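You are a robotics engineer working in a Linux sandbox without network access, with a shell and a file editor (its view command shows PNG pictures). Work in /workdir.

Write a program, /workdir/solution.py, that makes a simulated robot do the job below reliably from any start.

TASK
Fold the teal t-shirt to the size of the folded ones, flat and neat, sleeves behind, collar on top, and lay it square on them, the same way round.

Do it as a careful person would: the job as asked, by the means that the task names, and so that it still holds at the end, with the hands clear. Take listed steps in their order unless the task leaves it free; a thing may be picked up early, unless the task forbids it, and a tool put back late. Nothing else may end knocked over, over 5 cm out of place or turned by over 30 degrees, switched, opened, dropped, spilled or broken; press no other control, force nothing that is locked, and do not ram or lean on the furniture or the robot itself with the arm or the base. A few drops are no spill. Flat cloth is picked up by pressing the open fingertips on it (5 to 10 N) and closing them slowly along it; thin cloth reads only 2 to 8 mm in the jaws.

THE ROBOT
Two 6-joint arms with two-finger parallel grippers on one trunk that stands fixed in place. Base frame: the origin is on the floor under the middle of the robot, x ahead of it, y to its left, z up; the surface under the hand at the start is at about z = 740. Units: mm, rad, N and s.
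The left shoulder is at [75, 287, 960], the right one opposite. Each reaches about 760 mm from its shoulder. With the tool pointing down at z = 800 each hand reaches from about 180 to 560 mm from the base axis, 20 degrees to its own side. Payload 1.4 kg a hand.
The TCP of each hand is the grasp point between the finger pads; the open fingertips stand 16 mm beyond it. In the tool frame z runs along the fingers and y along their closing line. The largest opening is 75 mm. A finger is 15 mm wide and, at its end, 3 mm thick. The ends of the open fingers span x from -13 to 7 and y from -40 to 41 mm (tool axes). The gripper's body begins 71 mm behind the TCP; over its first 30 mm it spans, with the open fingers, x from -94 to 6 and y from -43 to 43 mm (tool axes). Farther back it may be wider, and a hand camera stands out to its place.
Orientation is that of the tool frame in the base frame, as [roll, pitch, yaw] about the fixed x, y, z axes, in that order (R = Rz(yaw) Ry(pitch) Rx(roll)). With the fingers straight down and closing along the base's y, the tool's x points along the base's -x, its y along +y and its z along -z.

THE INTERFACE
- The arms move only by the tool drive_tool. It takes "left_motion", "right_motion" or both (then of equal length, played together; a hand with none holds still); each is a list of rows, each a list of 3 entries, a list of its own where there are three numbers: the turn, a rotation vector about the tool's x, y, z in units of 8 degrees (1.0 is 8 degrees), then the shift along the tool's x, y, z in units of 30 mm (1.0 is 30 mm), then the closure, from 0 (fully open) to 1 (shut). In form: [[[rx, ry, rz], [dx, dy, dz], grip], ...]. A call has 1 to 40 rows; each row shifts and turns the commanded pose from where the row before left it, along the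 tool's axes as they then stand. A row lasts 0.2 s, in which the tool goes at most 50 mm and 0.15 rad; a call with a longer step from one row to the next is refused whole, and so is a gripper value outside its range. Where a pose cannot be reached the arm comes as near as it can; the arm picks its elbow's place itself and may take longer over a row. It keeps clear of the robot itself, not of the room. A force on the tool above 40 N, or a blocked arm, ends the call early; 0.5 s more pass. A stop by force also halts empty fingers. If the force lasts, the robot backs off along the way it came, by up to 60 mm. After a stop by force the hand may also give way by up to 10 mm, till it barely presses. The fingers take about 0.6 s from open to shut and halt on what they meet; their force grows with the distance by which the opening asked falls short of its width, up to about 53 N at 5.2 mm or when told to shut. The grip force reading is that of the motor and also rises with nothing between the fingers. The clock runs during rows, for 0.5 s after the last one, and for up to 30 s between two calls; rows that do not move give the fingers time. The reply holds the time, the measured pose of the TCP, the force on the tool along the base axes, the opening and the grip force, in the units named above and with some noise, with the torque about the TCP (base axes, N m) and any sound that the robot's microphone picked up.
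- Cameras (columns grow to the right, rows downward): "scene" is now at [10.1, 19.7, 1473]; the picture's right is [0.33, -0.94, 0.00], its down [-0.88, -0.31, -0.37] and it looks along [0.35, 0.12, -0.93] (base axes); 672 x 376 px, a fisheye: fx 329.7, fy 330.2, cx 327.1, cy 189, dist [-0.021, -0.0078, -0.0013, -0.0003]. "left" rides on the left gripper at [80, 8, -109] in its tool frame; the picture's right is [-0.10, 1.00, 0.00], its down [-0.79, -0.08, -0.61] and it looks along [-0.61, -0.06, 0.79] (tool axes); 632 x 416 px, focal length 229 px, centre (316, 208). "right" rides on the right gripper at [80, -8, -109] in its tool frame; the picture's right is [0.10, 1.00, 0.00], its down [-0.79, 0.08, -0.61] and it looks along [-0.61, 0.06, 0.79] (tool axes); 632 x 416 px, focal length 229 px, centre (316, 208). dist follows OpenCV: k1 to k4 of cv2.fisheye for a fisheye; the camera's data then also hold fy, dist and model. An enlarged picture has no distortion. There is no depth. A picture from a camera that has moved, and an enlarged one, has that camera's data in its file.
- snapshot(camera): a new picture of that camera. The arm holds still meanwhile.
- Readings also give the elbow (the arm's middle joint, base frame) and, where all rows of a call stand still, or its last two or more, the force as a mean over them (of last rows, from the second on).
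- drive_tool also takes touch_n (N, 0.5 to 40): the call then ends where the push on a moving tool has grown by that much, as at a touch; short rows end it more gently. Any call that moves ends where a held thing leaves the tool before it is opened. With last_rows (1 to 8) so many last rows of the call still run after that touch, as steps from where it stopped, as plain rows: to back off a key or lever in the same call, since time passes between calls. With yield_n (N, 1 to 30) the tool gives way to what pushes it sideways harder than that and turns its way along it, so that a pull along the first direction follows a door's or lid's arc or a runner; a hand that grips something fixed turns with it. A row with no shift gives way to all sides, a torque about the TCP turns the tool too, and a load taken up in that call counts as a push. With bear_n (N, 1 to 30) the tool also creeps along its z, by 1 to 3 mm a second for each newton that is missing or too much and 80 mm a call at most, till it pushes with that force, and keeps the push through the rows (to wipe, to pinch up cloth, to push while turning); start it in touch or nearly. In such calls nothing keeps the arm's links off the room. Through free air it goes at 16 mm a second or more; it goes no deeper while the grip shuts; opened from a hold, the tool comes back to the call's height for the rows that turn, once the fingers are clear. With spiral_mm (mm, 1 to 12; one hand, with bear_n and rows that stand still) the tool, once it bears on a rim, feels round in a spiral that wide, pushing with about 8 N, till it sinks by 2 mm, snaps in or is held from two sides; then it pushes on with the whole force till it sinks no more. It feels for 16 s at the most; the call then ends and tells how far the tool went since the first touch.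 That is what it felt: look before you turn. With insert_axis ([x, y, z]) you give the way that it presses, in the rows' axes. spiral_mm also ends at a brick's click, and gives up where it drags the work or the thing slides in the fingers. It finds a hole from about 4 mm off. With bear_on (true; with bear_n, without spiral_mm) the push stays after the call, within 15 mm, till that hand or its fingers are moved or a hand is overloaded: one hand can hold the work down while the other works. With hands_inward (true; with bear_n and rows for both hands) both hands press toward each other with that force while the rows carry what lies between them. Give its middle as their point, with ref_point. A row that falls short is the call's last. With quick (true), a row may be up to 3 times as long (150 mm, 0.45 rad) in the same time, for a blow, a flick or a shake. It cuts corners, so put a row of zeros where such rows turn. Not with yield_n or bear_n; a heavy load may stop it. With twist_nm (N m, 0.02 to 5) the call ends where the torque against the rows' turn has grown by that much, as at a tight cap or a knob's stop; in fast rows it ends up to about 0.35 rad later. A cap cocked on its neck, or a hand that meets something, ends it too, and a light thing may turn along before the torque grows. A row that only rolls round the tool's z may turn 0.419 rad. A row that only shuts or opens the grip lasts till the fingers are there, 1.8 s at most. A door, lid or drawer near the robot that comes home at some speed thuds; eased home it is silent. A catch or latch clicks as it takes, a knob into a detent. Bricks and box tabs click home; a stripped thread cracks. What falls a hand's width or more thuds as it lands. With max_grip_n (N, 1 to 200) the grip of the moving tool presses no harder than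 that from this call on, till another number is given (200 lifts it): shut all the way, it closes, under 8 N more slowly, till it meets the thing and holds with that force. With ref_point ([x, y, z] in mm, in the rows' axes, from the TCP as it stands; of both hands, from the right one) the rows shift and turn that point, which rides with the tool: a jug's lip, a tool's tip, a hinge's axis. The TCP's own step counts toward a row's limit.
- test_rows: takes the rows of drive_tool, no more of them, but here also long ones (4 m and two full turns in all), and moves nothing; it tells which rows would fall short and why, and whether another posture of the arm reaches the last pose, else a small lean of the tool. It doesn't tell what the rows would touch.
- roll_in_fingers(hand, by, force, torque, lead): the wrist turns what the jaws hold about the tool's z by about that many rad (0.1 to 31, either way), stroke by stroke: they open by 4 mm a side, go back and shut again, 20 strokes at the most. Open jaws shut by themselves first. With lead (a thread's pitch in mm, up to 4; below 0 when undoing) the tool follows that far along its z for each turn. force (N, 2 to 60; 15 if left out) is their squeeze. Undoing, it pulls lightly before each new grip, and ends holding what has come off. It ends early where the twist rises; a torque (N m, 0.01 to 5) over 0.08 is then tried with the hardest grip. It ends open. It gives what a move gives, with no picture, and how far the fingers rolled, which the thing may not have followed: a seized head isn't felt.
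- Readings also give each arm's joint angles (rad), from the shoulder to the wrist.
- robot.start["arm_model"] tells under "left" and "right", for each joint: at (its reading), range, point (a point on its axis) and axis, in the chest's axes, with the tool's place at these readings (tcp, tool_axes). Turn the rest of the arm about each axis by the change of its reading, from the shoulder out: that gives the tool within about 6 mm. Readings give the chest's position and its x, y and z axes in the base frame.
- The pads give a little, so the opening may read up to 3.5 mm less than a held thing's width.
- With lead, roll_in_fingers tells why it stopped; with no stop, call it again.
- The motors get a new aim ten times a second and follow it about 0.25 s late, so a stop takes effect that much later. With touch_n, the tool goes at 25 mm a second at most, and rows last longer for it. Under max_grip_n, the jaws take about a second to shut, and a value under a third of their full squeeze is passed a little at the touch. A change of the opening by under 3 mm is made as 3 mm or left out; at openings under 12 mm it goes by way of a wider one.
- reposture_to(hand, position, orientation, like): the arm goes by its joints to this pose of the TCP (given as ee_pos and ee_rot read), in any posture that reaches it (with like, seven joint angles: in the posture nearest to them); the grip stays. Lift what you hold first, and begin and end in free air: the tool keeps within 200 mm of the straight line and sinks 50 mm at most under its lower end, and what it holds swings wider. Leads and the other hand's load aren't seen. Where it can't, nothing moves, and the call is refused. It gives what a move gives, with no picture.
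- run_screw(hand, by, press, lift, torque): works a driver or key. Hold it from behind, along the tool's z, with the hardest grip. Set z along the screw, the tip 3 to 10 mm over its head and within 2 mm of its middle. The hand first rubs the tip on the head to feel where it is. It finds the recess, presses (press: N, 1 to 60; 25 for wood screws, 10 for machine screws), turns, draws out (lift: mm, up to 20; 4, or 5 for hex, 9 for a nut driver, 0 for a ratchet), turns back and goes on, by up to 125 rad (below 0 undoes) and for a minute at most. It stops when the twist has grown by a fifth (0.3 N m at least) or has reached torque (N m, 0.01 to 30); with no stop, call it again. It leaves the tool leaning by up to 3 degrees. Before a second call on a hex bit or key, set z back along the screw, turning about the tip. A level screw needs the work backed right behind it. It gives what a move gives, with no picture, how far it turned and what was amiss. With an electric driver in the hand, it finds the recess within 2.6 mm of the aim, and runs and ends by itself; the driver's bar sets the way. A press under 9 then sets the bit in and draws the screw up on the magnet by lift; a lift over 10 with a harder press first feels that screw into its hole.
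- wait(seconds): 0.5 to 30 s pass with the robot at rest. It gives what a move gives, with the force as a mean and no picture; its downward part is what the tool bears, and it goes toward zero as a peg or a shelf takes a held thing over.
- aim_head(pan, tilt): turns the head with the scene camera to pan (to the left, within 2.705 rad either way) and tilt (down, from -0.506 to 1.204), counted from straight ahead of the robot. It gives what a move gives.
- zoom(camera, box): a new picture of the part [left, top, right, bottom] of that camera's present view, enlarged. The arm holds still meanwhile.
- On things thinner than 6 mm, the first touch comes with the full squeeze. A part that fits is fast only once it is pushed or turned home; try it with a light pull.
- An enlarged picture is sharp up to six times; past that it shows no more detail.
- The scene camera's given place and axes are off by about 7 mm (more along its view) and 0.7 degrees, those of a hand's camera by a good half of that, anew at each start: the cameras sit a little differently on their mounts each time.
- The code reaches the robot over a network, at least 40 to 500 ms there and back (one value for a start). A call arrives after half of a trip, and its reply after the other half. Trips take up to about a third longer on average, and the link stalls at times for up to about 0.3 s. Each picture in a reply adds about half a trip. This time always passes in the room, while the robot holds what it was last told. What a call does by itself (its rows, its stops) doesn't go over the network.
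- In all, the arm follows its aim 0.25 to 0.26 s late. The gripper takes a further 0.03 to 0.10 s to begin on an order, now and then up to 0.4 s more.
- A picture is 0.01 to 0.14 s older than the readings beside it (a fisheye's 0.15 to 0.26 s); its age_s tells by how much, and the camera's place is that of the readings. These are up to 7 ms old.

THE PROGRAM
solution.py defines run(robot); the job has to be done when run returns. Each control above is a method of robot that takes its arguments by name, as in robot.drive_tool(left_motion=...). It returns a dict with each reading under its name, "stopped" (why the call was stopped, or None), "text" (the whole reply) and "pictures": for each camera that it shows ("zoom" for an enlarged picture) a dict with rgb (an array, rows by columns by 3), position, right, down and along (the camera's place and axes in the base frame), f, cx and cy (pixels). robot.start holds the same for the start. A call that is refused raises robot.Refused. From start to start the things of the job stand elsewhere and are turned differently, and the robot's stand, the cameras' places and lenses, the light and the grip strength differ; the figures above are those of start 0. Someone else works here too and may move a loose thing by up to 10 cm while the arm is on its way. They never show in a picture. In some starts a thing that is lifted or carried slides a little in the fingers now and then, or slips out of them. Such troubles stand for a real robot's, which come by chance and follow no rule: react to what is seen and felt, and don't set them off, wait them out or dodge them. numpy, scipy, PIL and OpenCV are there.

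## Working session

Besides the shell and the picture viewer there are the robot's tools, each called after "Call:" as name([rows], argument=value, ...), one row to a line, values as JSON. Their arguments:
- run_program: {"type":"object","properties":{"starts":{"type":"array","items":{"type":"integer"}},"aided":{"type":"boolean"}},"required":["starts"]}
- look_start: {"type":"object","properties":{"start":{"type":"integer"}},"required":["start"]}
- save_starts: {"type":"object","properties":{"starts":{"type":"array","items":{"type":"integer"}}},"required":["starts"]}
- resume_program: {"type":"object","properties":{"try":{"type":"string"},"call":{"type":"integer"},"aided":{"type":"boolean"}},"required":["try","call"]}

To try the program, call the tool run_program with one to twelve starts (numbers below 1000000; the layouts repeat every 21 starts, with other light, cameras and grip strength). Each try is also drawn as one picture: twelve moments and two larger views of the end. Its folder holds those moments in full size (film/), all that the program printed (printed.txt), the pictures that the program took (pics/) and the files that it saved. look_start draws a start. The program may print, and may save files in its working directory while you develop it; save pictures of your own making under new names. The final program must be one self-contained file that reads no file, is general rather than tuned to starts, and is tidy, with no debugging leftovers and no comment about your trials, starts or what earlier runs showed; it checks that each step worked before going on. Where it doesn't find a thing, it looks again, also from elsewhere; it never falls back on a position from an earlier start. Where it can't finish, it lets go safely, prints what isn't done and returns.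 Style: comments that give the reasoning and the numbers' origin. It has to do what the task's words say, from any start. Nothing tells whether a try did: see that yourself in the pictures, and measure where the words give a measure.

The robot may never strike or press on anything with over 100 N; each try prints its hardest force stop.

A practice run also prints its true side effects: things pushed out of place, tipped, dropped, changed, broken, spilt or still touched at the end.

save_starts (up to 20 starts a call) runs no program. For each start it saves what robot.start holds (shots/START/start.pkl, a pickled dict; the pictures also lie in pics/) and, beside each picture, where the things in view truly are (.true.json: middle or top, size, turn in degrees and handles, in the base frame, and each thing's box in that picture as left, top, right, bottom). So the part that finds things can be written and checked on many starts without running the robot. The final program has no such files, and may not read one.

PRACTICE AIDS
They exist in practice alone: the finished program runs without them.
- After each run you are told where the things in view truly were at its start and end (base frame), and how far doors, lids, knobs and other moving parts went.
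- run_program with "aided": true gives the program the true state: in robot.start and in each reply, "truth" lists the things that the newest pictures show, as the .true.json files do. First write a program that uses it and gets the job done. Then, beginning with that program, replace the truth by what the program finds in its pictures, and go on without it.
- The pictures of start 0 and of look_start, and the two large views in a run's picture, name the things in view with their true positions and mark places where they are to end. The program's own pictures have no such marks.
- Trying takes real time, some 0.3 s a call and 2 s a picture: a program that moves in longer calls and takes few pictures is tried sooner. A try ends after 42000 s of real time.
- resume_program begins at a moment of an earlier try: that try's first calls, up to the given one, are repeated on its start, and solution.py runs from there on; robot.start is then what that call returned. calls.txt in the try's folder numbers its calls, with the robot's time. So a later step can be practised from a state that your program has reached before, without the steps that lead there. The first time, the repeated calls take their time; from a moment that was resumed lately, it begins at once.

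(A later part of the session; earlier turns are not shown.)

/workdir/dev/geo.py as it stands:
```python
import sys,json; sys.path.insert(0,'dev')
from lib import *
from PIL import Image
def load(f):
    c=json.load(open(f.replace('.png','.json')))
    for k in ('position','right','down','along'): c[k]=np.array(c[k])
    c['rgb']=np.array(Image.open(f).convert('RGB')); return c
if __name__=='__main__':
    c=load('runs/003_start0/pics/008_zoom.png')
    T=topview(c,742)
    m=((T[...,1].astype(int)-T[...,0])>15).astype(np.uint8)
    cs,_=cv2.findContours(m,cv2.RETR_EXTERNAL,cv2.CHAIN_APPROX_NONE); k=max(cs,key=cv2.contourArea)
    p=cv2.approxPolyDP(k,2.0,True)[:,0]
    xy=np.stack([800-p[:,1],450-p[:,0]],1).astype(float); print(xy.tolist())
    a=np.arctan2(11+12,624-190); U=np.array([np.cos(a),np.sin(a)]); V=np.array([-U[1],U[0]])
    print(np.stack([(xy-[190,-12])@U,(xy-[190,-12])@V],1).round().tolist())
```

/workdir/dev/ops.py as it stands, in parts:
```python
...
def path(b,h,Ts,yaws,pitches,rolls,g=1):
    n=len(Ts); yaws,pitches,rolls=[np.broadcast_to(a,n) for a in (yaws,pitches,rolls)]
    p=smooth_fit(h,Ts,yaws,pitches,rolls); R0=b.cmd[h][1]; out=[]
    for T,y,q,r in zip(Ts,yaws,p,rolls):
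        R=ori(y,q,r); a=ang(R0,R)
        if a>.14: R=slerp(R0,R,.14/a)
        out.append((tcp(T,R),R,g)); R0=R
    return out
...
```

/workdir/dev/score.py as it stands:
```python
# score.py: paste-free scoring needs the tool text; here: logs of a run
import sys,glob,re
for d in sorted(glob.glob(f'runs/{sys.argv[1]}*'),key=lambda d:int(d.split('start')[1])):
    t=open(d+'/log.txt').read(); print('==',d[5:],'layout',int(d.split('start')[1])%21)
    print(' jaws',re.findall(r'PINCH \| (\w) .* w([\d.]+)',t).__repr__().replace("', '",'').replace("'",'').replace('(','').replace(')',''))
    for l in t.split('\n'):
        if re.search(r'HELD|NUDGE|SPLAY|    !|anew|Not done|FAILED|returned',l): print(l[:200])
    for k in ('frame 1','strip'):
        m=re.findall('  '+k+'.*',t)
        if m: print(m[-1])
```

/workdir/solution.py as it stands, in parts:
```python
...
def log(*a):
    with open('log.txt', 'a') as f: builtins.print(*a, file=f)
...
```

```bash
cd /workdir && cut -c1-160 /tmp/mock/900_start781/log.txt | head -50; python3 dev/mock.py runs/043_start777 2>&1 | tail -5;  python3 dev/mock.py runs/043_start779 2>&1 | tail -5
```

```text
[1 t=4] travel | l 290,440,880 a-0,-0,0 e-0,0,-0 F-0,-0,0 w75.0 | r 270,-620,880 a-30,-0,0 e-0,0,0 F-0,0,0 w75.0
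  pile [ 413.2 -303.2    0. ] -3.0 [229.5 187.2]
PIC survey
  frame 1 [257.9 264.5   0. ] 6.7 0 v [-334.    1.] [-334.    1.] [-375.   51.]
PIC place_shirt
  frame 1 [276.5  99.1   0. ] 6.8 166.4 v [-168.  167.] [-168.  167.] [-211.  221.]
[6 t=7] travel | l 334,119,789 a-0,-0,0 e-0,0,-0 F-0,-0,0 w75.0
   reg [0.8 1.8 4.6] [-1.  -2.7 -1.8]
[8 t=8] slide | l 334,119,756 a-0,0,0 e-0,0,0 F-0,-0,0 w75.0
[9 t=10] slide* | l 334,119,756 a-0,0,0 e0,-0,5 F-0,-0,0 w75.0
[10 t=12] slide* | l 254,119,756 a-0,-8,0 e0,-0,5 F-0,-0,0 w75.0
[11 t=13] slide | l 254,119,801 a-0,-8,0 e0,-0,5 F-0,-0,0 w75.0
[12 t=16] travel | l 290,440,885 a-0,0,0 e0,-0,5 F-0,-0,0 w75.0
PIC place_shirt
  frame 1 [211.5  99.8   0. ] 6.8 166.4 v [-167.  167.] [-166.  167.] [-190.  197.]
  frame -1 [198.3  97.2   0. ] 7.2 166.4 v [-167.  168.] [-167.  166.] [-212.  222.]
[14 t=20] travel | l 256,-55,804 a7,0,2 e0,-0,5 F-0,-0,0 w40.0
   reg [-5.4 -3.3  3. ] [-1.8 -2.5 -1.8]
[16 t=21] pinch | l 257,-55,763 a7,-2,2 e0,-0,5 F-0,-0,0 w40.0
[17 t=23] pinch* | l 257,-55,763 a7,-2,2 e0,-0,6 F-0,-0,0 w40.0
[18 t=27] pinch* | l 257,-55,763 a7,-2,2 e0,-0,6 F-0,-0,0 w6.0
[18 t=27] PINCH | l 257,-55,744 a7,-2,2 e0,-0,6 F-0,-0,0 w6.0
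[19 t=28] hold_right_edge | l 257,-55,758 a9,-9,-28 e0,-0,6 F-0,-0,0 w6.0
[20 t=32] travel | r 556,-102,799 a7,14,3 e-0,0,0 F-0,0,0 w40.0
   reg [ 4.5 13.9  7.1] [-0.5 -2.1  0.6]
[22 t=34] pinch | r 554,-103,758 a7,13,2 e-0,0,0 F-0,0,0 w40.0
[23 t=35] pinch* | r 554,-103,758 a7,13,2 e-1,-0,5 F-0,0,0 w40.0
[24 t=39] pinch* | r 554,-103,758 a7,13,2 e-1,-0,5 F-0,0,0 w6.0
[24 t=39] PINCH | r 554,-103,744 a7,13,2 e-1,-0,5 F-0,0,0 w6.0
[25 t=41] swing | l 254,-112,784 a12,2,-35 e0,-0,6 F-0,-0,0 w6.0 | r 550,-156,803 a6,9,11 e-1,-0,5 F-0,0,0 w6.0
[26 t=45] swing | l 241,-7,785 a12,2,-35 e0,-0,6 F-0,-0,0 w6.0 | r 520,85,784 a3,17,21 e-1,-0,5 F-0,0,0 w6.0
[27 t=46] settle | l 241,-7,779 a12,2,-35 e0,-0,6 F-0,-0,0 w6.0 | r 521,85,779 a3,17,21 e-1,-0,5 F-0,0,0 w6.0
[28 t=46] swing | l 241,-7,779 a12,0,-33 e0,-0,6 F-0,-0,0 w30.0 | r 521,85,779 a3,17,21 e-1,-0,5 F-0,0,0 w30.0
[29 t=48] swing | l 232,62,767 a11,-5,-27 e0,-0,6 F-0,-0,0 w30.0 | r 512,155,767 a1,22,26 e-1,-0,5 F-0,0,0 w30.0
[30 t=49] swing | l 232,62,824 a12,2,-35 e0,-0,6 F-0,-0,0 w30.0 | r 512,155,824 a1,23,27 e-1,-0,5 F-0,0,0 w30.0
[31 t=56] travel | l 290,440,886 a-0,0,0 e0,-0,6 F-0,-0,0 w30.0 | r 269,-620,885 a-30,0,0 e-1,-0,5 F-0,0,0 w30.0
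PIC roll_over
Beginning a step anew: the shirt's side seam isn't found.
[33 t=56] let_go | l 290,440,886 a-0,0,0 e0,-0,6 F-0,-0,0 w30.0 | r 269,-620,885 a-30,0,0 e-1,-0,5 F-0,0,0 w30.0
[34 t=58] let_go | l 290,465,936 a-0,0,0 e0,-0,6 F-0,-0,0 w30.0
[35 t=59] let_go | r 269,-645,935 a-30,2,-1 e-1,-0,5 F-0,0,0 w30.0
[36 t=60] travel | l 290,440,886 a-0,0,0 e0,-0,6 F-0,-0,0 w30.0 | r 269,-620,885 a-30,0,0 e-1,-0,5 F-0,0,0 w30.0
PIC roll_over
  frame 1 [ 150.3 -100.1    0. ] -14.3 166.4 v [ 63. 201.] [114. 220.] [175. 236.]
[38 t=60] let_go | l 290,440,886 a-0,0,0 e0,-0,6 F-0,-0,0 w30.0 | r 269,-620,885 a-30,0,0 e-1,-0,5 F-0,0,0 w30.0
[39 t=62] let_go | l 290,465,936 a-0,0,0 e0,-0,6 F-0,-0,0 w30.0
[40 t=63] let_go | r 269,-645,935 a-30,2,-1 e-1,-0,5 F-0,0,0 w30.0
[41 t=64] travel | l 290,440,886 a-0,0,0 e0,-0,6 F-0,-0,0 w30.0 | r 269,-620,885 a-30,0,-0 e-1,-0,5 F-0,0,0 w30.0
  returned True [ 413.2 -303.2    0. ] -3 home None
Not done: fold under the second side, bring the pile within reach, fold the shirt in half onto the pile (the first side isn't folded in straight).
Beginning a step anew: the shirt doesn't lie as this step needs it.
Not done: fold under the second side, bring the pile within reach, fold the shirt in half onto the pile (the first side isn't folded in straight).
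calls 33 clock 49.900000000000006 /tmp/mock/900_start777/log.txt
Beginning a step anew: the shirt's side seam isn't found.
Beginning a step anew: the shirt's side seam isn't found.
Not done: bring the pile within reach, fold the shirt in half onto the pile (the shirt isn't rolled over into a strip of the pile's width).
calls 58 clock 94.9 /tmp/mock/900_start779/log.txt
```

```bash
cd /workdir && cat dev/mock.py; grep -n "PIC\|frame" runs/043_start781/log.txt; ls runs/043_start781/pics/*zoom.png
```

```text
# dry run of solution.py on ideal arms with the pictures of an earlier try: mock.py runs/NNN_startK
import sys,glob,os,pickle,re,tempfile,numpy as np; sys.path.insert(0,'/workdir/dev')
from geo import load
from scipy.spatial.transform import Rotation as Ro
d=os.path.abspath(sys.argv[1]); start=int(d.split('start')[1])
class Mock:
    class Refused(Exception): pass
    def __init__(s):
        s.st=pickle.load(open(f'/workdir/shots/{min(start%21,19)}/start.pkl','rb')); s.start=dict(s.st); s.n=0
        s.pics={k:[f for f in sorted(glob.glob(f'{d}/pics/*_{k}.png')) if not os.path.basename(f).startswith('000')] for k in ('scene','left','right','zoom')}
    def reply(s,**k):
        s.n+=1; return dict(s.st,stopped=None,text='clock',**k)
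    def pic(s,k):
        f=s.pics[k].pop(0) if len(s.pics[k])>1 else s.pics[k][0]
        return s.reply(pictures={k:load(f)})
    def snapshot(s,camera): return s.pic(camera)
    def zoom(s,camera,box):
        assert box[2]>box[0] and box[3]>box[1],box
        return s.pic('zoom')
    def aim_head(s,**k): return s.reply()
    def wait(s,**k): return s.reply()
    def test_rows(s,**k): return s.reply()
    def drive_tool(s,**k):
        ls=[len(k[h+'_motion']) for h in ('left','right') if h+'_motion' in k]; assert len(set(ls))==1 and 0<ls[0]<=40,ls
        for h in ('left','right'):
            P,R=np.array(s.st[h+'_ee_pos']),Ro.from_euler('xyz',s.st[h+'_ee_rot']).as_matrix()
            for r,t,g in k.get(h+'_motion',[]):
                assert np.linalg.norm(t)*30<=50 and np.linalg.norm(r)*np.radians(8)<=.15 and 0<=g<=1,(r,t,g)
                P=P+R@np.array(t)*30; R=R@Ro.from_rotvec(np.radians(8)*np.array(r)).as_matrix(); s.st[h+'_gripper_width']=max(75*(1-g),6.)
            s.st[h+'_ee_pos'],s.st[h+'_ee_rot']=P.tolist(),Ro.from_matrix(R).as_euler('xyz').tolist()
        s.st['clock']+=.2*ls[0]+.5
        return s.reply()
w=f'/tmp/mock/900_start{sys.argv[2] if len(sys.argv)>2 else start}'; os.makedirs(w,exist_ok=True); os.chdir(w); open('log.txt','w')
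g={}; exec(compile(open('/workdir/solution.py').read(),'/workdir/solution.py','exec'),g); m=Mock(); g['run'](m); print('calls',m.n,'clock',m.st['clock'],w+'/log.txt')
3:PIC survey
4:  frame 1 [257.9 264.5   0. ] 6.7 0 v [-334.    1.] [-334.    1.] [-375.   51.]
5:PIC place_shirt
6:  frame 1 [276.5  99.1   0. ] 6.8 166.4 v [-168.  167.] [-168.  167.] [-211.  221.]
14:PIC place_shirt
15:  frame 1 [211.5  99.8   0. ] 6.8 166.4 v [-167.  167.] [-166.  167.] [-190.  197.]
16:  frame -1 [198.3  97.2   0. ] 7.2 166.4 v [-167.  168.] [-167.  166.] [-212.  222.]
33:PIC on_settle
37:PIC on_settle
43:PIC roll_over
44:  frame 1 [208.2  11.6   0. ] 6.0 166.4 v [-67. 167.] [-65. 166.] [-69. 190.]
61:PIC on_settle
65:PIC on_settle
72:PIC see_strip
82:PIC see_strip
96:PIC on_hold
102:PIC on_hold
107:PIC align
112:PIC faults
114:PIC return_pile
124:PIC return_pile
runs/043_start781/pics/005_zoom.png
runs/043_start781/pics/006_zoom.png
runs/043_start781/pics/016_zoom.png
runs/043_start781/pics/035_zoom.png
runs/043_start781/pics/039_zoom.png
runs/043_start781/pics/046_zoom.png
runs/043_start781/pics/065_zoom.png
runs/043_start781/pics/069_zoom.png
runs/043_start781/pics/078_zoom.png
runs/043_start781/pics/088_zoom.png
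runs/043_start781/pics/101_zoom.png
runs/043_start781/pics/108_zoom.png
runs/043_start781/pics/114_zoom.png
runs/043_start781/pics/119_zoom.png
runs/043_start781/pics/120_zoom.png
runs/043_start781/pics/129_zoom.png
```

```bash
cd /workdir && python3 - <<'EOF'
s=open('dev/mock.py').read()
s=s.replace("    def reply(s,**k):","""        if os.path.exists(d+'/log.txt'):
            names=re.findall(r'PIC (\\S+)',open(d+'/log.txt').read()); drop={'on_settle'}|(set() if 'hooks' in open('/workdir/solution.py').read() else {'on_hold'})
            s.pics['zoom']=[f for f,n in zip(s.pics['zoom'],names) if n not in drop]
    def reply(s,**k):""",1)
open('dev/mock.py','w').write(s)
EOF
python3 dev/mock.py runs/043_start781 2>&1 | tail -5; tail -32 /tmp/mock/900_start781/log.txt | cut -c1-170
```

```text
Folded to [238. 200.] mm on a pile of [231. 187.] mm; near, right, far and left edge stand out by [-9.  5. 17.  8.] mm.
Done.
calls 94 clock 166.79999999999998 /tmp/mock/900_start781/log.txt
[69 t=124] lay | l 404,75,915 a-85,51,18 e0,1,8 F-0,-0,0 w6.0 | r 416,-68,915 a-85,-24,18 e-1,-1,7 F-0,0,0 w6.0
[70 t=126] lay | l 404,75,1033 a-85,51,30 e0,1,8 F-0,-0,0 w6.0 | r 416,-68,1033 a-85,-24,30 e-1,-1,7 F-0,0,0 w6.0
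PIC on_hold
[72 t=128] lay | l 440,11,1033 a-87,51,30 e0,1,8 F-0,-0,0 w6.0 | r 447,-132,1033 a-87,-24,30 e-1,-1,7 F-0,0,0 w6.0
[73 t=130] lay | l 482,-64,1033 a-89,51,30 e0,1,8 F-0,-0,0 w6.0 | r 484,-208,1033 a-89,-24,30 e-1,-1,7 F-0,0,0 w6.0
[74 t=131] lay | l 519,-129,1033 a-91,52,42 e0,1,8 F-0,-0,0 w6.0 | r 515,-272,1033 a-91,-24,30 e-1,-1,7 F-0,0,0 w6.0
[75 t=133] lay | l 561,-204,1033 a-94,52,68 e0,1,8 F-0,-0,0 w6.0 | r 551,-347,1033 a-94,-24,30 e-1,-1,7 F-0,0,0 w6.0
PIC on_hold
[77 t=135] lay | l 539,-202,947 a-94,52,49 e0,1,8 F-0,-0,0 w6.0 | r 528,-346,947 a-94,-24,30 e-1,-1,7 F-0,0,0 w6.0
[78 t=137] lay | l 480,-198,905 a-94,51,28 e0,1,8 F-0,-0,0 w6.0 | r 470,-342,905 a-94,-24,23 e-1,-1,7 F-0,0,0 w6.0
[79 t=138] lay | l 417,-194,861 a-94,54,15 e0,1,8 F-0,-0,0 w6.0 | r 407,-337,861 a-94,-24,15 e-1,-1,7 F-0,0,0 w6.0
[80 t=140] lay | l 354,-190,822 a-94,56,10 e0,1,8 F-0,-0,0 w6.0 | r 343,-333,822 a-94,-24,10 e-1,-1,7 F-0,0,0 w6.0
PIC align
  HELD [ 3.5 -1.8]
[82 t=141] align | l 346,-188,822 a-94,56,10 e0,1,8 F-0,-0,0 w6.0 | r 335,-332,822 a-94,-24,10 e-1,-1,7 F-0,0,0 w6.0
[83 t=142] release | l 340,-188,816 a-94,56,10 e0,1,8 F-0,-0,0 w27.999999999999996 | r 329,-331,816 a-94,-24,10 e-1,-1,7 F-0,0,0 w27.999999999999996
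[84 t=144] release | l 343,-148,896 a-94,56,10 e0,1,8 F-0,-0,0 w27.999999999999996 | r 327,-371,896 a-94,-24,10 e-1,-1,7 F-0,0,0 w27.999999999999996
[85 t=149] travel | l 290,441,888 a0,0,-0 e0,1,8 F-0,-0,0 w27.999999999999996 | r 269,-621,887 a-30,0,-0 e-1,-1,7 F-0,0,0 w27.999999999999996
PIC faults
Folded to [238. 200.] mm on a pile of [231. 187.] mm; near, right, far and left edge stand out by [-9.  5. 17.  8.] mm.
PIC return_pile
[88 t=153] travel | r 402,-124,837 a86,-10,-0 e-1,-1,7 F-0,0,0 w75.0
[89 t=155] push_pile | r 402,-124,765 a86,-10,-0 e-1,-1,7 F-0,0,0 w75.0
[90 t=157] push_pile* | r 402,-124,765 a86,-10,-0 e-1,-1,3 F-0,0,0 w75.0
[90 t=157] PINCH | r 402,-124,740 a86,-10,-0 e-1,-1,3 F-0,0,0 w75.0
[91 t=161] push_pile* | r 408,-215,740 a87,-10,-0 e-1,-1,2 F-0,0,0 w75.0
[92 t=162] push_pile | r 406,-180,830 a87,-10,-0 e-1,-1,2 F-0,0,0 w75.0
[93 t=167] travel | r 269,-621,882 a-30,0,0 e-1,-1,2 F-0,0,0 w75.0
  pushed True [  1.5 -31.6   0. ] 0.8292694091796875 from [ 410.7 -271.6    0. ]
PIC return_pile
  returned True [ 409.3 -314.5    0. ] -3 home [ 412.2 -303.2    0. ]
Done.
```

Call:
run_program(starts=[840,841,842,843,845,849,851,853,855,857,858,859])

```text
start 840: the program ran to its end; ended at 191 s after 95 calls; force stops 0; side effects: none; picture: runs/045_start840/film.png
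truly, at the start (base frame, mm): teal t-shirt middle [421.0, 0.0, 742.0], its own corners (two of the hem, then the upper outer ends) [[199.0, -178.0, 742.0], [181.0, 154.0, 742.0], [523.0, 258.0, 743.0], [549.0, -246.0, 743.0]], the middle of its top edge [624.0, 11.0, 742.0], 100% lying open; folded white t-shirt middle [336.0, -409.0, 771.0], turned -73.0 degrees; folded yellow t-shirt middle [346.0, -398.0, 750.0], turned -75.0 degrees
truly, at the end (base frame, mm): teal t-shirt middle [341.0, -423.0, 796.0], its own corners (two of the hem, then the upper outer ends) [[410.0, -354.0, 785.0], [452.0, -455.0, 783.0], [367.0, -391.0, 792.0], [395.0, -454.0, 802.0]], the middle of its top edge [460.0, -419.0, 783.0], 28% lying open; folded white t-shirt middle [355.0, -421.0, 771.0], turned -80.0 degrees; folded yellow t-shirt middle [366.0, -409.0, 750.0], turned -82.0 degrees
Folded to [234. 208.] mm on a pile of [228. 187.] mm; near, right, far and left edge stand out by [-0. 10.  6. 11.] mm.
Done.

start 841: the program ran to its end; ended at 203 s after 94 calls; force stops 0; side effects: none; picture: runs/045_start841/film.png
truly, at the start (base frame, mm): teal t-shirt middle [421.0, 50.0, 742.0], its own corners (two of the hem, then the upper outer ends) [[199.0, -128.0, 742.0], [181.0, 204.0, 742.0], [523.0, 308.0, 743.0], [549.0, -196.0, 743.0]], the middle of its top edge [624.0, 61.0, 742.0], 100% lying open; folded white t-shirt middle [288.0, -291.0, 771.0], turned -93.0 degrees; folded yellow t-shirt middle [298.0, -290.0, 750.0], turned -95.0 degrees
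truly, at the end (base frame, mm): teal t-shirt middle [283.0, -280.0, 794.0], its own corners (two of the hem, then the upper outer ends) [[380.0, -249.0, 791.0], [382.0, -294.0, 788.0], [348.0, -230.0, 792.0], [333.0, -316.0, 795.0]], the middle of its top edge [392.0, -298.0, 786.0], 27% lying open; folded white t-shirt middle [291.0, -286.0, 771.0], turned -93.0 degrees; folded yellow t-shirt middle [301.0, -286.0, 750.0], turned -96.0 degrees
Folded to [231. 199.] mm on a pile of [228. 187.] mm; near, right, far and left edge stand out by [1. 5. 1. 7.] mm.
Done.

start 842: the program ran to its end; ended at 197 s after 95 calls; force stops 0; side effects: none; picture: runs/045_start842/film.png
truly, at the start (base frame, mm): teal t-shirt middle [421.0, 0.0, 742.0], its own corners (two of the hem, then the upper outer ends) [[199.0, -178.0, 742.0], [181.0, 154.0, 742.0], [523.0, 258.0, 743.0], [549.0, -246.0, 743.0]], the middle of its top edge [624.0, 11.0, 742.0], 100% lying open; folded white t-shirt middle [340.0, -376.0, 771.0], turned -108.0 degrees; folded yellow t-shirt middle [350.0, -374.0, 750.0], turned -111.0 degrees
truly, at the end (base frame, mm): teal t-shirt middle [327.0, -372.0, 794.0], its own corners (two of the hem, then the upper outer ends) [[443.0, -363.0, 786.0], [421.0, -418.0, 788.0], [398.0, -350.0, 791.0], [358.0, -425.0, 796.0]], the middle of its top edge [435.0, -376.0, 790.0], 27% lying open; folded white t-shirt middle [336.0, -375.0, 771.0], turned -99.0 degrees; folded yellow t-shirt middle [346.0, -379.0, 750.0], turned -102.0 degrees
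Folded to [231. 202.] mm on a pile of [227. 188.] mm; near, right, far and left edge stand out by [1. 7. 3. 7.] mm.
Done.

start 843: the program ran to its end; ended at 221 s after 101 calls; force stops 0; side effects: none; picture: runs/045_start843/film.png
truly, at the start (base frame, mm): teal t-shirt middle [448.0, -11.0, 742.0], its own corners (two of the hem, then the upper outer ends) [[225.0, -189.0, 742.0], [208.0, 144.0, 742.0], [550.0, 247.0, 743.0], [576.0, -257.0, 743.0]], the middle of its top edge [651.0, 0.0, 742.0], 100% lying open; folded white t-shirt middle [410.0, -454.0, 771.0], turned -76.0 degrees; folded yellow t-shirt middle [420.0, -441.0, 750.0], turned -79.0 degrees
truly, at the end (base frame, mm): teal t-shirt middle [417.0, -461.0, 798.0], its own corners (two of the hem, then the upper outer ends) [[487.0, -376.0, 783.0], [509.0, -460.0, 783.0], [449.0, -430.0, 786.0], [493.0, -471.0, 799.0]], the middle of its top edge [530.0, -446.0, 781.0], 27% lying open; folded white t-shirt middle [415.0, -464.0, 771.0], turned -74.0 degrees; folded yellow t-shirt middle [425.0, -453.0, 750.0], turned -76.0 degrees
Folded to [226. 191.] mm on a pile of [229. 186.] mm; near, right, far and left edge stand out by [-12.  -2.   9.   7.] mm.
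Done.

start 845: the program ran to its end; ended at 246 s after 111 calls; force stops 0; side effects: none; picture: runs/045_start845/film.png
truly, at the start (base frame, mm): teal t-shirt middle [421.0, -50.0, 742.0], its own corners (two of the hem, then the upper outer ends) [[199.0, -228.0, 742.0], [181.0, 104.0, 742.0], [523.0, 208.0, 743.0], [549.0, -296.0, 743.0]], the middle of its top edge [624.0, -39.0, 742.0], 100% lying open; folded white t-shirt middle [306.0, -453.0, 771.0], turned -75.0 degrees; folded yellow t-shirt middle [316.0, -441.0, 750.0], turned -78.0 degrees
truly, at the end (base frame, mm): teal t-shirt middle [323.0, -475.0, 796.0], its own corners (two of the hem, then the upper outer ends) [[425.0, -431.0, 788.0], [421.0, -481.0, 788.0], [370.0, -421.0, 791.0], [380.0, -514.0, 805.0]], the middle of its top edge [430.0, -454.0, 788.0], 25% lying open; folded white t-shirt middle [328.0, -469.0, 771.0], turned -74.0 degrees; folded yellow t-shirt middle [338.0, -458.0, 750.0], turned -77.0 degrees
Folded to [243. 195.] mm on a pile of [232. 192.] mm; near, right, far and left edge stand out by [-6. 11. 17. -9.] mm.
Done.

start 849: the program ran to its end; ended at 230 s after 99 calls; force stops 0; side effects: none; picture: runs/045_start849/film.png
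truly, at the start (base frame, mm): teal t-shirt middle [521.0, 50.0, 742.0], its own corners (two of the hem, then the upper outer ends) [[299.0, -128.0, 742.0], [281.0, 204.0, 742.0], [623.0, 308.0, 743.0], [649.0, -196.0, 743.0]], the middle of its top edge [724.0, 61.0, 742.0], 100% lying open; folded white t-shirt middle [481.0, -329.0, 771.0], turned -103.0 degrees; folded yellow t-shirt middle [491.0, -330.0, 750.0], turned -106.0 degrees
truly, at the end (base frame, mm): teal t-shirt middle [455.0, -329.0, 794.0], its own corners (two of the hem, then the upper outer ends) [[551.0, -278.0, 786.0], [554.0, -376.0, 783.0], [515.0, -271.0, 791.0], [527.0, -365.0, 793.0]], the middle of its top edge [561.0, -376.0, 784.0], 28% lying open; folded white t-shirt middle [465.0, -333.0, 771.0], turned -101.0 degrees; folded yellow t-shirt middle [475.0, -336.0, 750.0], turned -103.0 degrees
Folded to [235. 211.] mm on a pile of [229. 188.] mm; near, right, far and left edge stand out by [ 4.  7.  3. 15.] mm.
Done.

start 851: the program ran to its end; ended at 221 s after 98 calls; force stops 0; side effects: none; picture: runs/045_start851/film.png
truly, at the start (base frame, mm): teal t-shirt middle [451.0, 48.0, 742.0], its own corners (two of the hem, then the upper outer ends) [[217.0, -115.0, 742.0], [222.0, 218.0, 742.0], [569.0, 299.0, 743.0], [562.0, -206.0, 743.0]], the middle of its top edge [654.0, 45.0, 742.0], 100% lying open; folded white t-shirt middle [337.0, -369.0, 771.0], turned -98.0 degrees; folded yellow t-shirt middle [347.0, -373.0, 750.0], turned -101.0 degrees
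truly, at the end (base frame, mm): teal t-shirt middle [339.0, -381.0, 794.0], its own corners (two of the hem, then the upper outer ends) [[434.0, -356.0, 788.0], [404.0, -408.0, 791.0], [413.0, -355.0, 794.0], [401.0, -412.0, 802.0]], the middle of its top edge [450.0, -411.0, 783.0], 29% lying open; folded white t-shirt middle [344.0, -379.0, 771.0], turned -97.0 degrees; folded yellow t-shirt middle [354.0, -384.0, 750.0], turned -100.0 degrees
Folded to [232. 203.] mm on a pile of [226. 187.] mm; near, right, far and left edge stand out by [-4. 12. 11.  3.] mm.
Done.

start 853: the program ran to its end; ended at 221 s after 95 calls; force stops 0; side effects: guest tee is still touched; picture: runs/045_start853/film.png
truly, at the start (base frame, mm): teal t-shirt middle [421.0, 100.0, 742.0], its own corners (two of the hem, then the upper outer ends) [[199.0, -78.0, 742.0], [181.0, 255.0, 742.0], [523.0, 359.0, 743.0], [549.0, -146.0, 743.0]], the middle of its top edge [624.0, 111.0, 742.0], 100% lying open; folded white t-shirt middle [276.0, -231.0, 771.0], turned -88.0 degrees; folded yellow t-shirt middle [286.0, -227.0, 750.0], turned -91.0 degrees
truly, at the end (base frame, mm): teal t-shirt middle [267.0, -229.0, 795.0], its own corners (two of the hem, then the upper outer ends) [[354.0, -147.0, 786.0], [360.0, -268.0, 783.0], [320.0, -186.0, 799.0], [327.0, -260.0, 801.0]], the middle of its top edge [386.0, -229.0, 783.0], 28% lying open; folded white t-shirt middle [279.0, -234.0, 771.0], turned -85.0 degrees; folded yellow t-shirt middle [291.0, -226.0, 750.0], turned -87.0 degrees
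Folded to [233. 192.] mm on a pile of [225. 186.] mm; near, right, far and left edge stand out by [ 4. -2.  4.  8.] mm.
Done.

start 855: the program ran to its end; ended at 214 s after 104 calls; force stops 0; side effects: none; picture: runs/045_start855/film.png
truly, at the start (base frame, mm): teal t-shirt middle [465.0, -51.0, 742.0], its own corners (two of the hem, then the upper outer ends) [[241.0, -227.0, 742.0], [227.0, 105.0, 742.0], [568.0, 206.0, 743.0], [591.0, -298.0, 743.0]], the middle of its top edge [668.0, -42.0, 742.0], 100% lying open; folded white t-shirt middle [362.0, -482.0, 771.0], turned -77.0 degrees; folded yellow t-shirt middle [373.0, -470.0, 750.0], turned -80.0 degrees
truly, at the end (base frame, mm): teal t-shirt middle [385.0, -494.0, 794.0], its own corners (two of the hem, then the upper outer ends) [[483.0, -419.0, 788.0], [458.0, -509.0, 796.0], [454.0, -452.0, 787.0], [443.0, -530.0, 800.0]], the middle of its top edge [497.0, -486.0, 783.0], 28% lying open; folded white t-shirt middle [385.0, -490.0, 771.0], turned -82.0 degrees; folded yellow t-shirt middle [397.0, -481.0, 750.0], turned -85.0 degrees
Folded to [231. 196.] mm on a pile of [229. 187.] mm; near, right, far and left edge stand out by [-9. 13. 11. -4.] mm.
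Done.

start 857: the program ran to its end; ended at 215 s after 96 calls; force stops 0; side effects: none; picture: runs/045_start857/film.png
truly, at the start (base frame, mm): teal t-shirt middle [471.0, 101.0, 742.0], its own corners (two of the hem, then the upper outer ends) [[249.0, -78.0, 742.0], [231.0, 255.0, 742.0], [573.0, 359.0, 743.0], [599.0, -146.0, 743.0]], the middle of its top edge [674.0, 111.0, 742.0], 100% lying open; folded white t-shirt middle [372.0, -275.0, 771.0], turned -99.0 degrees; folded yellow t-shirt middle [382.0, -278.0, 750.0], turned -101.0 degrees
truly, at the end (base frame, mm): teal t-shirt middle [367.0, -279.0, 797.0], its own corners (two of the hem, then the upper outer ends) [[445.0, -262.0, 789.0], [463.0, -298.0, 784.0], [436.0, -216.0, 792.0], [410.0, -334.0, 808.0]], the middle of its top edge [477.0, -308.0, 783.0], 25% lying open; folded white t-shirt middle [372.0, -275.0, 771.0], turned -99.0 degrees; folded yellow t-shirt middle [382.0, -278.0, 750.0], turned -101.0 degrees
Folded to [232. 185.] mm on a pile of [233. 191.] mm; near, right, far and left edge stand out by [ -8.   4.   7. -10.] mm.
Done.

start 858: the program ran to its end; ended at 231 s after 104 calls; force stops 0; side effects: none; picture: runs/045_start858/film.png
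truly, at the start (base frame, mm): teal t-shirt middle [421.0, 0.0, 742.0], its own corners (two of the hem, then the upper outer ends) [[199.0, -178.0, 742.0], [181.0, 155.0, 742.0], [523.0, 259.0, 743.0], [549.0, -246.0, 743.0]], the middle of its top edge [624.0, 11.0, 742.0], 100% lying open; folded white t-shirt middle [287.0, -370.0, 771.0], turned -94.0 degrees; folded yellow t-shirt middle [297.0, -371.0, 750.0], turned -97.0 degrees
truly, at the end (base frame, mm): teal t-shirt middle [293.0, -377.0, 796.0], its own corners (two of the hem, then the upper outer ends) [[375.0, -360.0, 788.0], [387.0, -399.0, 786.0], [342.0, -331.0, 800.0], [340.0, -411.0, 800.0]], the middle of its top edge [407.0, -377.0, 783.0], 27% lying open; folded white t-shirt middle [301.0, -373.0, 771.0], turned -93.0 degrees; folded yellow t-shirt middle [310.0, -373.0, 750.0], turned -95.0 degrees
Folded to [222. 190.] mm on a pile of [228. 186.] mm; near, right, far and left edge stand out by [-12.   5.   7.  -1.] mm.
Done.

start 859: the program ran to its end; ended at 218 s after 109 calls; force stops 0; side effects: none; picture: runs/045_start859/film.png
truly, at the start (base frame, mm): teal t-shirt middle [416.0, -50.0, 742.0], its own corners (two of the hem, then the upper outer ends) [[199.0, -235.0, 742.0], [172.0, 97.0, 742.0], [510.0, 210.0, 743.0], [551.0, -293.0, 743.0]], the middle of its top edge [618.0, -34.0, 742.0], 100% lying open; folded white t-shirt middle [324.0, -491.0, 771.0], turned -79.0 degrees; folded yellow t-shirt middle [335.0, -479.0, 750.0], turned -82.0 degrees
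truly, at the end (base frame, mm): teal t-shirt middle [307.0, -506.0, 794.0], its own corners (two of the hem, then the upper outer ends) [[403.0, -461.0, 789.0], [405.0, -514.0, 786.0], [365.0, -448.0, 791.0], [356.0, -551.0, 797.0]], the middle of its top edge [417.0, -483.0, 785.0], 27% lying open; folded white t-shirt middle [314.0, -501.0, 771.0], turned -74.0 degrees; folded yellow t-shirt middle [323.0, -491.0, 750.0], turned -76.0 degrees
Folded to [234. 202.] mm on a pile of [227. 185.] mm; near, right, far and left edge stand out by [-2. 18.  9. -1.] mm.
Done.
```

```bash
cd /workdir && python3 dev/score.py 045 | cut -c1-170; python3 dev/over.py 045 6 1.1 faults 797
```

```text
== 045_start840 layout 0
 jaws [l3.1, r2.2, l3.3, r4.0, l7.3, r6.9, r74.5]
  HELD [11.5 -8.1]
  returned True [ 337.1 -414.3    0. ] 11 home [ 322.5 -402.4    0. ]
  frame 1 [187.2 -37.1   0. ] 4.6 164.5 v [-73. 165.] [-80. 164.] [-92. 153.]
  strip [606.7  27.2   0. ] 6.1 v [-85.  97.] [-88.  84.] [-87.  88.] [-88.  88.] [-86.  85.] sun [[-131.2  -13. ]]
== 045_start841 layout 1
 jaws [l2.2, r4.3, l3.6, r4.3, l6.5, r6.7, r59.8]
    ! stopped in row 17 (right hand): the held thing left the tool; the commanded pose is now the measured one
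  HELD [13.8 -1.3]
  returned True [ 299.4 -285.8    0. ] 0 home [ 293.8 -288.4    0. ]
  frame 1 [210.6   4.2   0. ] 4.1 164.1 v [-79. 164.] [-85. 164.] [-86. 160.]
  strip [636.3  17.5   0. ] 4.4 v [-79.  76.] [-80.  81.] [-81.  83.] [-85.  86.] [-86.  84.] sun [[-134.8  -11.4]]
== 045_start842 layout 2
 jaws [l4.7, r2.5, l5.0, r4.0, l6.8, r7.2, r74.5]
  HELD [15.5 -1.6]
  returned True [ 335.5 -385.3    0. ] -9 home [ 341.3 -385.1    0. ]
  frame 1 [202.2 -43.4   0. ] 1.1 164.0 v [-74. 164.] [-73. 164.] [-70. 179.]
  strip [647.8  17.9   0. ] 3.6 v [-85.  85.] [-84.  84.] [-81.  83.] [-84.  84.] [-85.  83.] sun [[-132.9    0.6]]
== 045_start843 layout 3
 jaws [l0.0, l3.3, r4.4, l3.7, r4.1, l8.9, r6.3, r75.1]
  HELD [12.4 12.4]
  returned True [ 409.8 -466.     0. ] 18 home [ 402.6 -455.5    0. ]
  frame 1 [213.5 -81.5   0. ] 8.3 163.4 v [-55. 164.] [-74. 164.] [-96. 168.]
  strip [626.8  11.2   0. ] 3.6 v [-84.  88.] [-84.  77.] [-83.  80.] [-86.  87.] [-87.  87.] sun [[-131.2  -10.8]]
== 045_start845 layout 5
 jaws [l3.3, r2.6, l3.3, r4.4, l5.5, r6.3, r75.1, r59.9]
  HELD [20.2 -7.9]
  returned True [ 306.4 -509.2    0. ] 16 home [ 288.4 -488.5    0. ]
  frame 1 [185.2 -19.7   0. ] 4.5 167.1 v [-70. 167.] [-72. 167.] [-77. 160.]
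  strip [628.5  36.6   0. ] 5.8 v [-84.  84.] [-83.  83.] [-83.  85.] [-87.  86.] [-88.  84.] sun [[-134.1   -1.1]]
== 045_start849 layout 9
 jaws [l2.2, r2.8, l5.0, r5.0, l8.4, r8.7, r75.0]
    ! stopped in row 16 (left hand): the held thing left the tool; the commanded pose is now the measured one
  HELD [12.5  1.8]
  returned True [ 459.8 -334.1    0. ] -10 home [ 475.1 -329.3    0. ]
  frame 1 [238.8   7.6   0. ] 2.4 165.8 v [-78. 166.] [-83. 166.] [-90. 203.]
  strip [696.6  20.1   0. ] 5.1 v [-77.  87.] [-82.  81.] [-83.  80.] [-81. 103.] [-81.  81.] sun [[-132.8  -17.2]]
== 045_start851 layout 11
 jaws [l3.9, r4.3, l3.4, r3.4, l6.6, r7.1, r75.0]
    ! stopped in row 8 (left hand): the held thing left the tool; the commanded pose is now the measured one
  HELD [ 7.4 -3.9]
  returned True [ 327.4 -374.1    0. ] -7 home [ 322.  -365.1    0. ]
  frame 1 [204.5  14.1   0. ] -1.6 164.7 v [-77. 165.] [-83. 165.] [-90. 200.]
  strip [632.9  -0.6   0. ] 3.6 v [-81.  83.] [-85.  85.] [-87.  86.] [-89.  90.] [-88.  93.] sun [[-132.4  -12.8]]
== 045_start853 layout 13
 jaws [l2.6, r4.4, l3.7, r4.4, l6.3, r6.7, r60.3]
  HELD [10.2  8. ]
  returned True [ 274.5 -220.6    0. ] 4 home [ 261.  -218.1    0. ]
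  frame 1 [187.4  11.8   0. ] 3.3 164.2 v [-73. 165.] [-82. 164.] [-91. 163.]
  strip [613.6  10.2   0. ] 3.6 v [-82.  94.] [-85.  85.] [-85.  85.] [-86.  87.] [-84.  86.] sun [[-129.2  -14.4]]
== 045_start855 layout 15
 jaws [l4.0, r2.7, l3.4, r3.4, l6.9, r6.9, r75.0]
    ! stopped in row 10 (left hand): the held thing left the tool; the commanded pose is now the measured one
    ! stopped in row 10 (right hand): the held thing left the tool; the commanded pose is now the measured one
  HELD [ 8.4 -5.2]
  returned True [ 383.1 -478.2    0. ] 8 home [ 361.8 -470.7    0. ]
  frame 1 [212.8 -32.9   0. ] 5.2 163.1 v [-70. 164.] [-73. 163.] [-78. 182.]
  strip [642.4  15.5   0. ] 4.3 v [-79.  78.] [-81.  80.] [-80.  82.] [-83.  82.] [-82.  82.] sun [[-134.4   -4. ]]
== 045_start857 layout 17
 jaws [l1.9, l2.9, r2.6, l2.0, r3.6, l6.5, r6.6]
  HELD [ 5.9 -6.5]
  returned True [ 380.4 -278.2    0. ] -7 home [ 380.6 -276.9    0. ]
  frame 1 [208.2   4.8   0. ] 3.9 166.9 v [-81. 167.] [-82. 167.] [-84. 188.]
  strip [657.6  29.8   0. ] 7.7 v [-77.  79.] [-79.  78.] [-80.  81.] [-82. 101.] [-83.  79.] sun [[-137.4  -18.4]]
== 045_start858 layout 18
 jaws [l4.6, r3.8, l3.8, r3.4, l5.7, r6.5, r74.5, r59.7]
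  HELD [6.9 3.1]
  returned True [ 292.7 -371.6    0. ] 0 home [ 281.2 -368.5    0. ]
  frame 1 [193.9 -45.8   0. ] 4.2 164.2 v [-68. 165.] [-74. 164.] [-81. 173.]
  strip [631.5  24.7   0. ] 4.9 v [-83.  91.] [-86.  86.] [-87.  86.] [-88.  89.] [-87.  86.] sun [[-130.1   -4.4]]
== 045_start859 layout 19
 jaws [l3.1, r2.5, l3.4, r3.4, l6.8, r6.8, r75.0, r60.1]
    ! stopped in row 10 (left hand): the held thing left the tool; the commanded pose is now the measured one
  HELD [ 11.8 -11.2]
  returned True [ 299.  -488.3    0. ] 18 home [ 307.7 -477.2    0. ]
  frame 1 [202.1 -26.7   0. ] 6.8 163.0 v [-72. 163.] [-75. 163.] [-77. 136.]
  strip [601.2   6.6   0. ] 3.2 v [-79.  92.] [-80.  79.] [-82.  82.] [-81.  83.] [-81.  85.] sun [[-131.6   -3.1]]
(726, 1914, 3)
```

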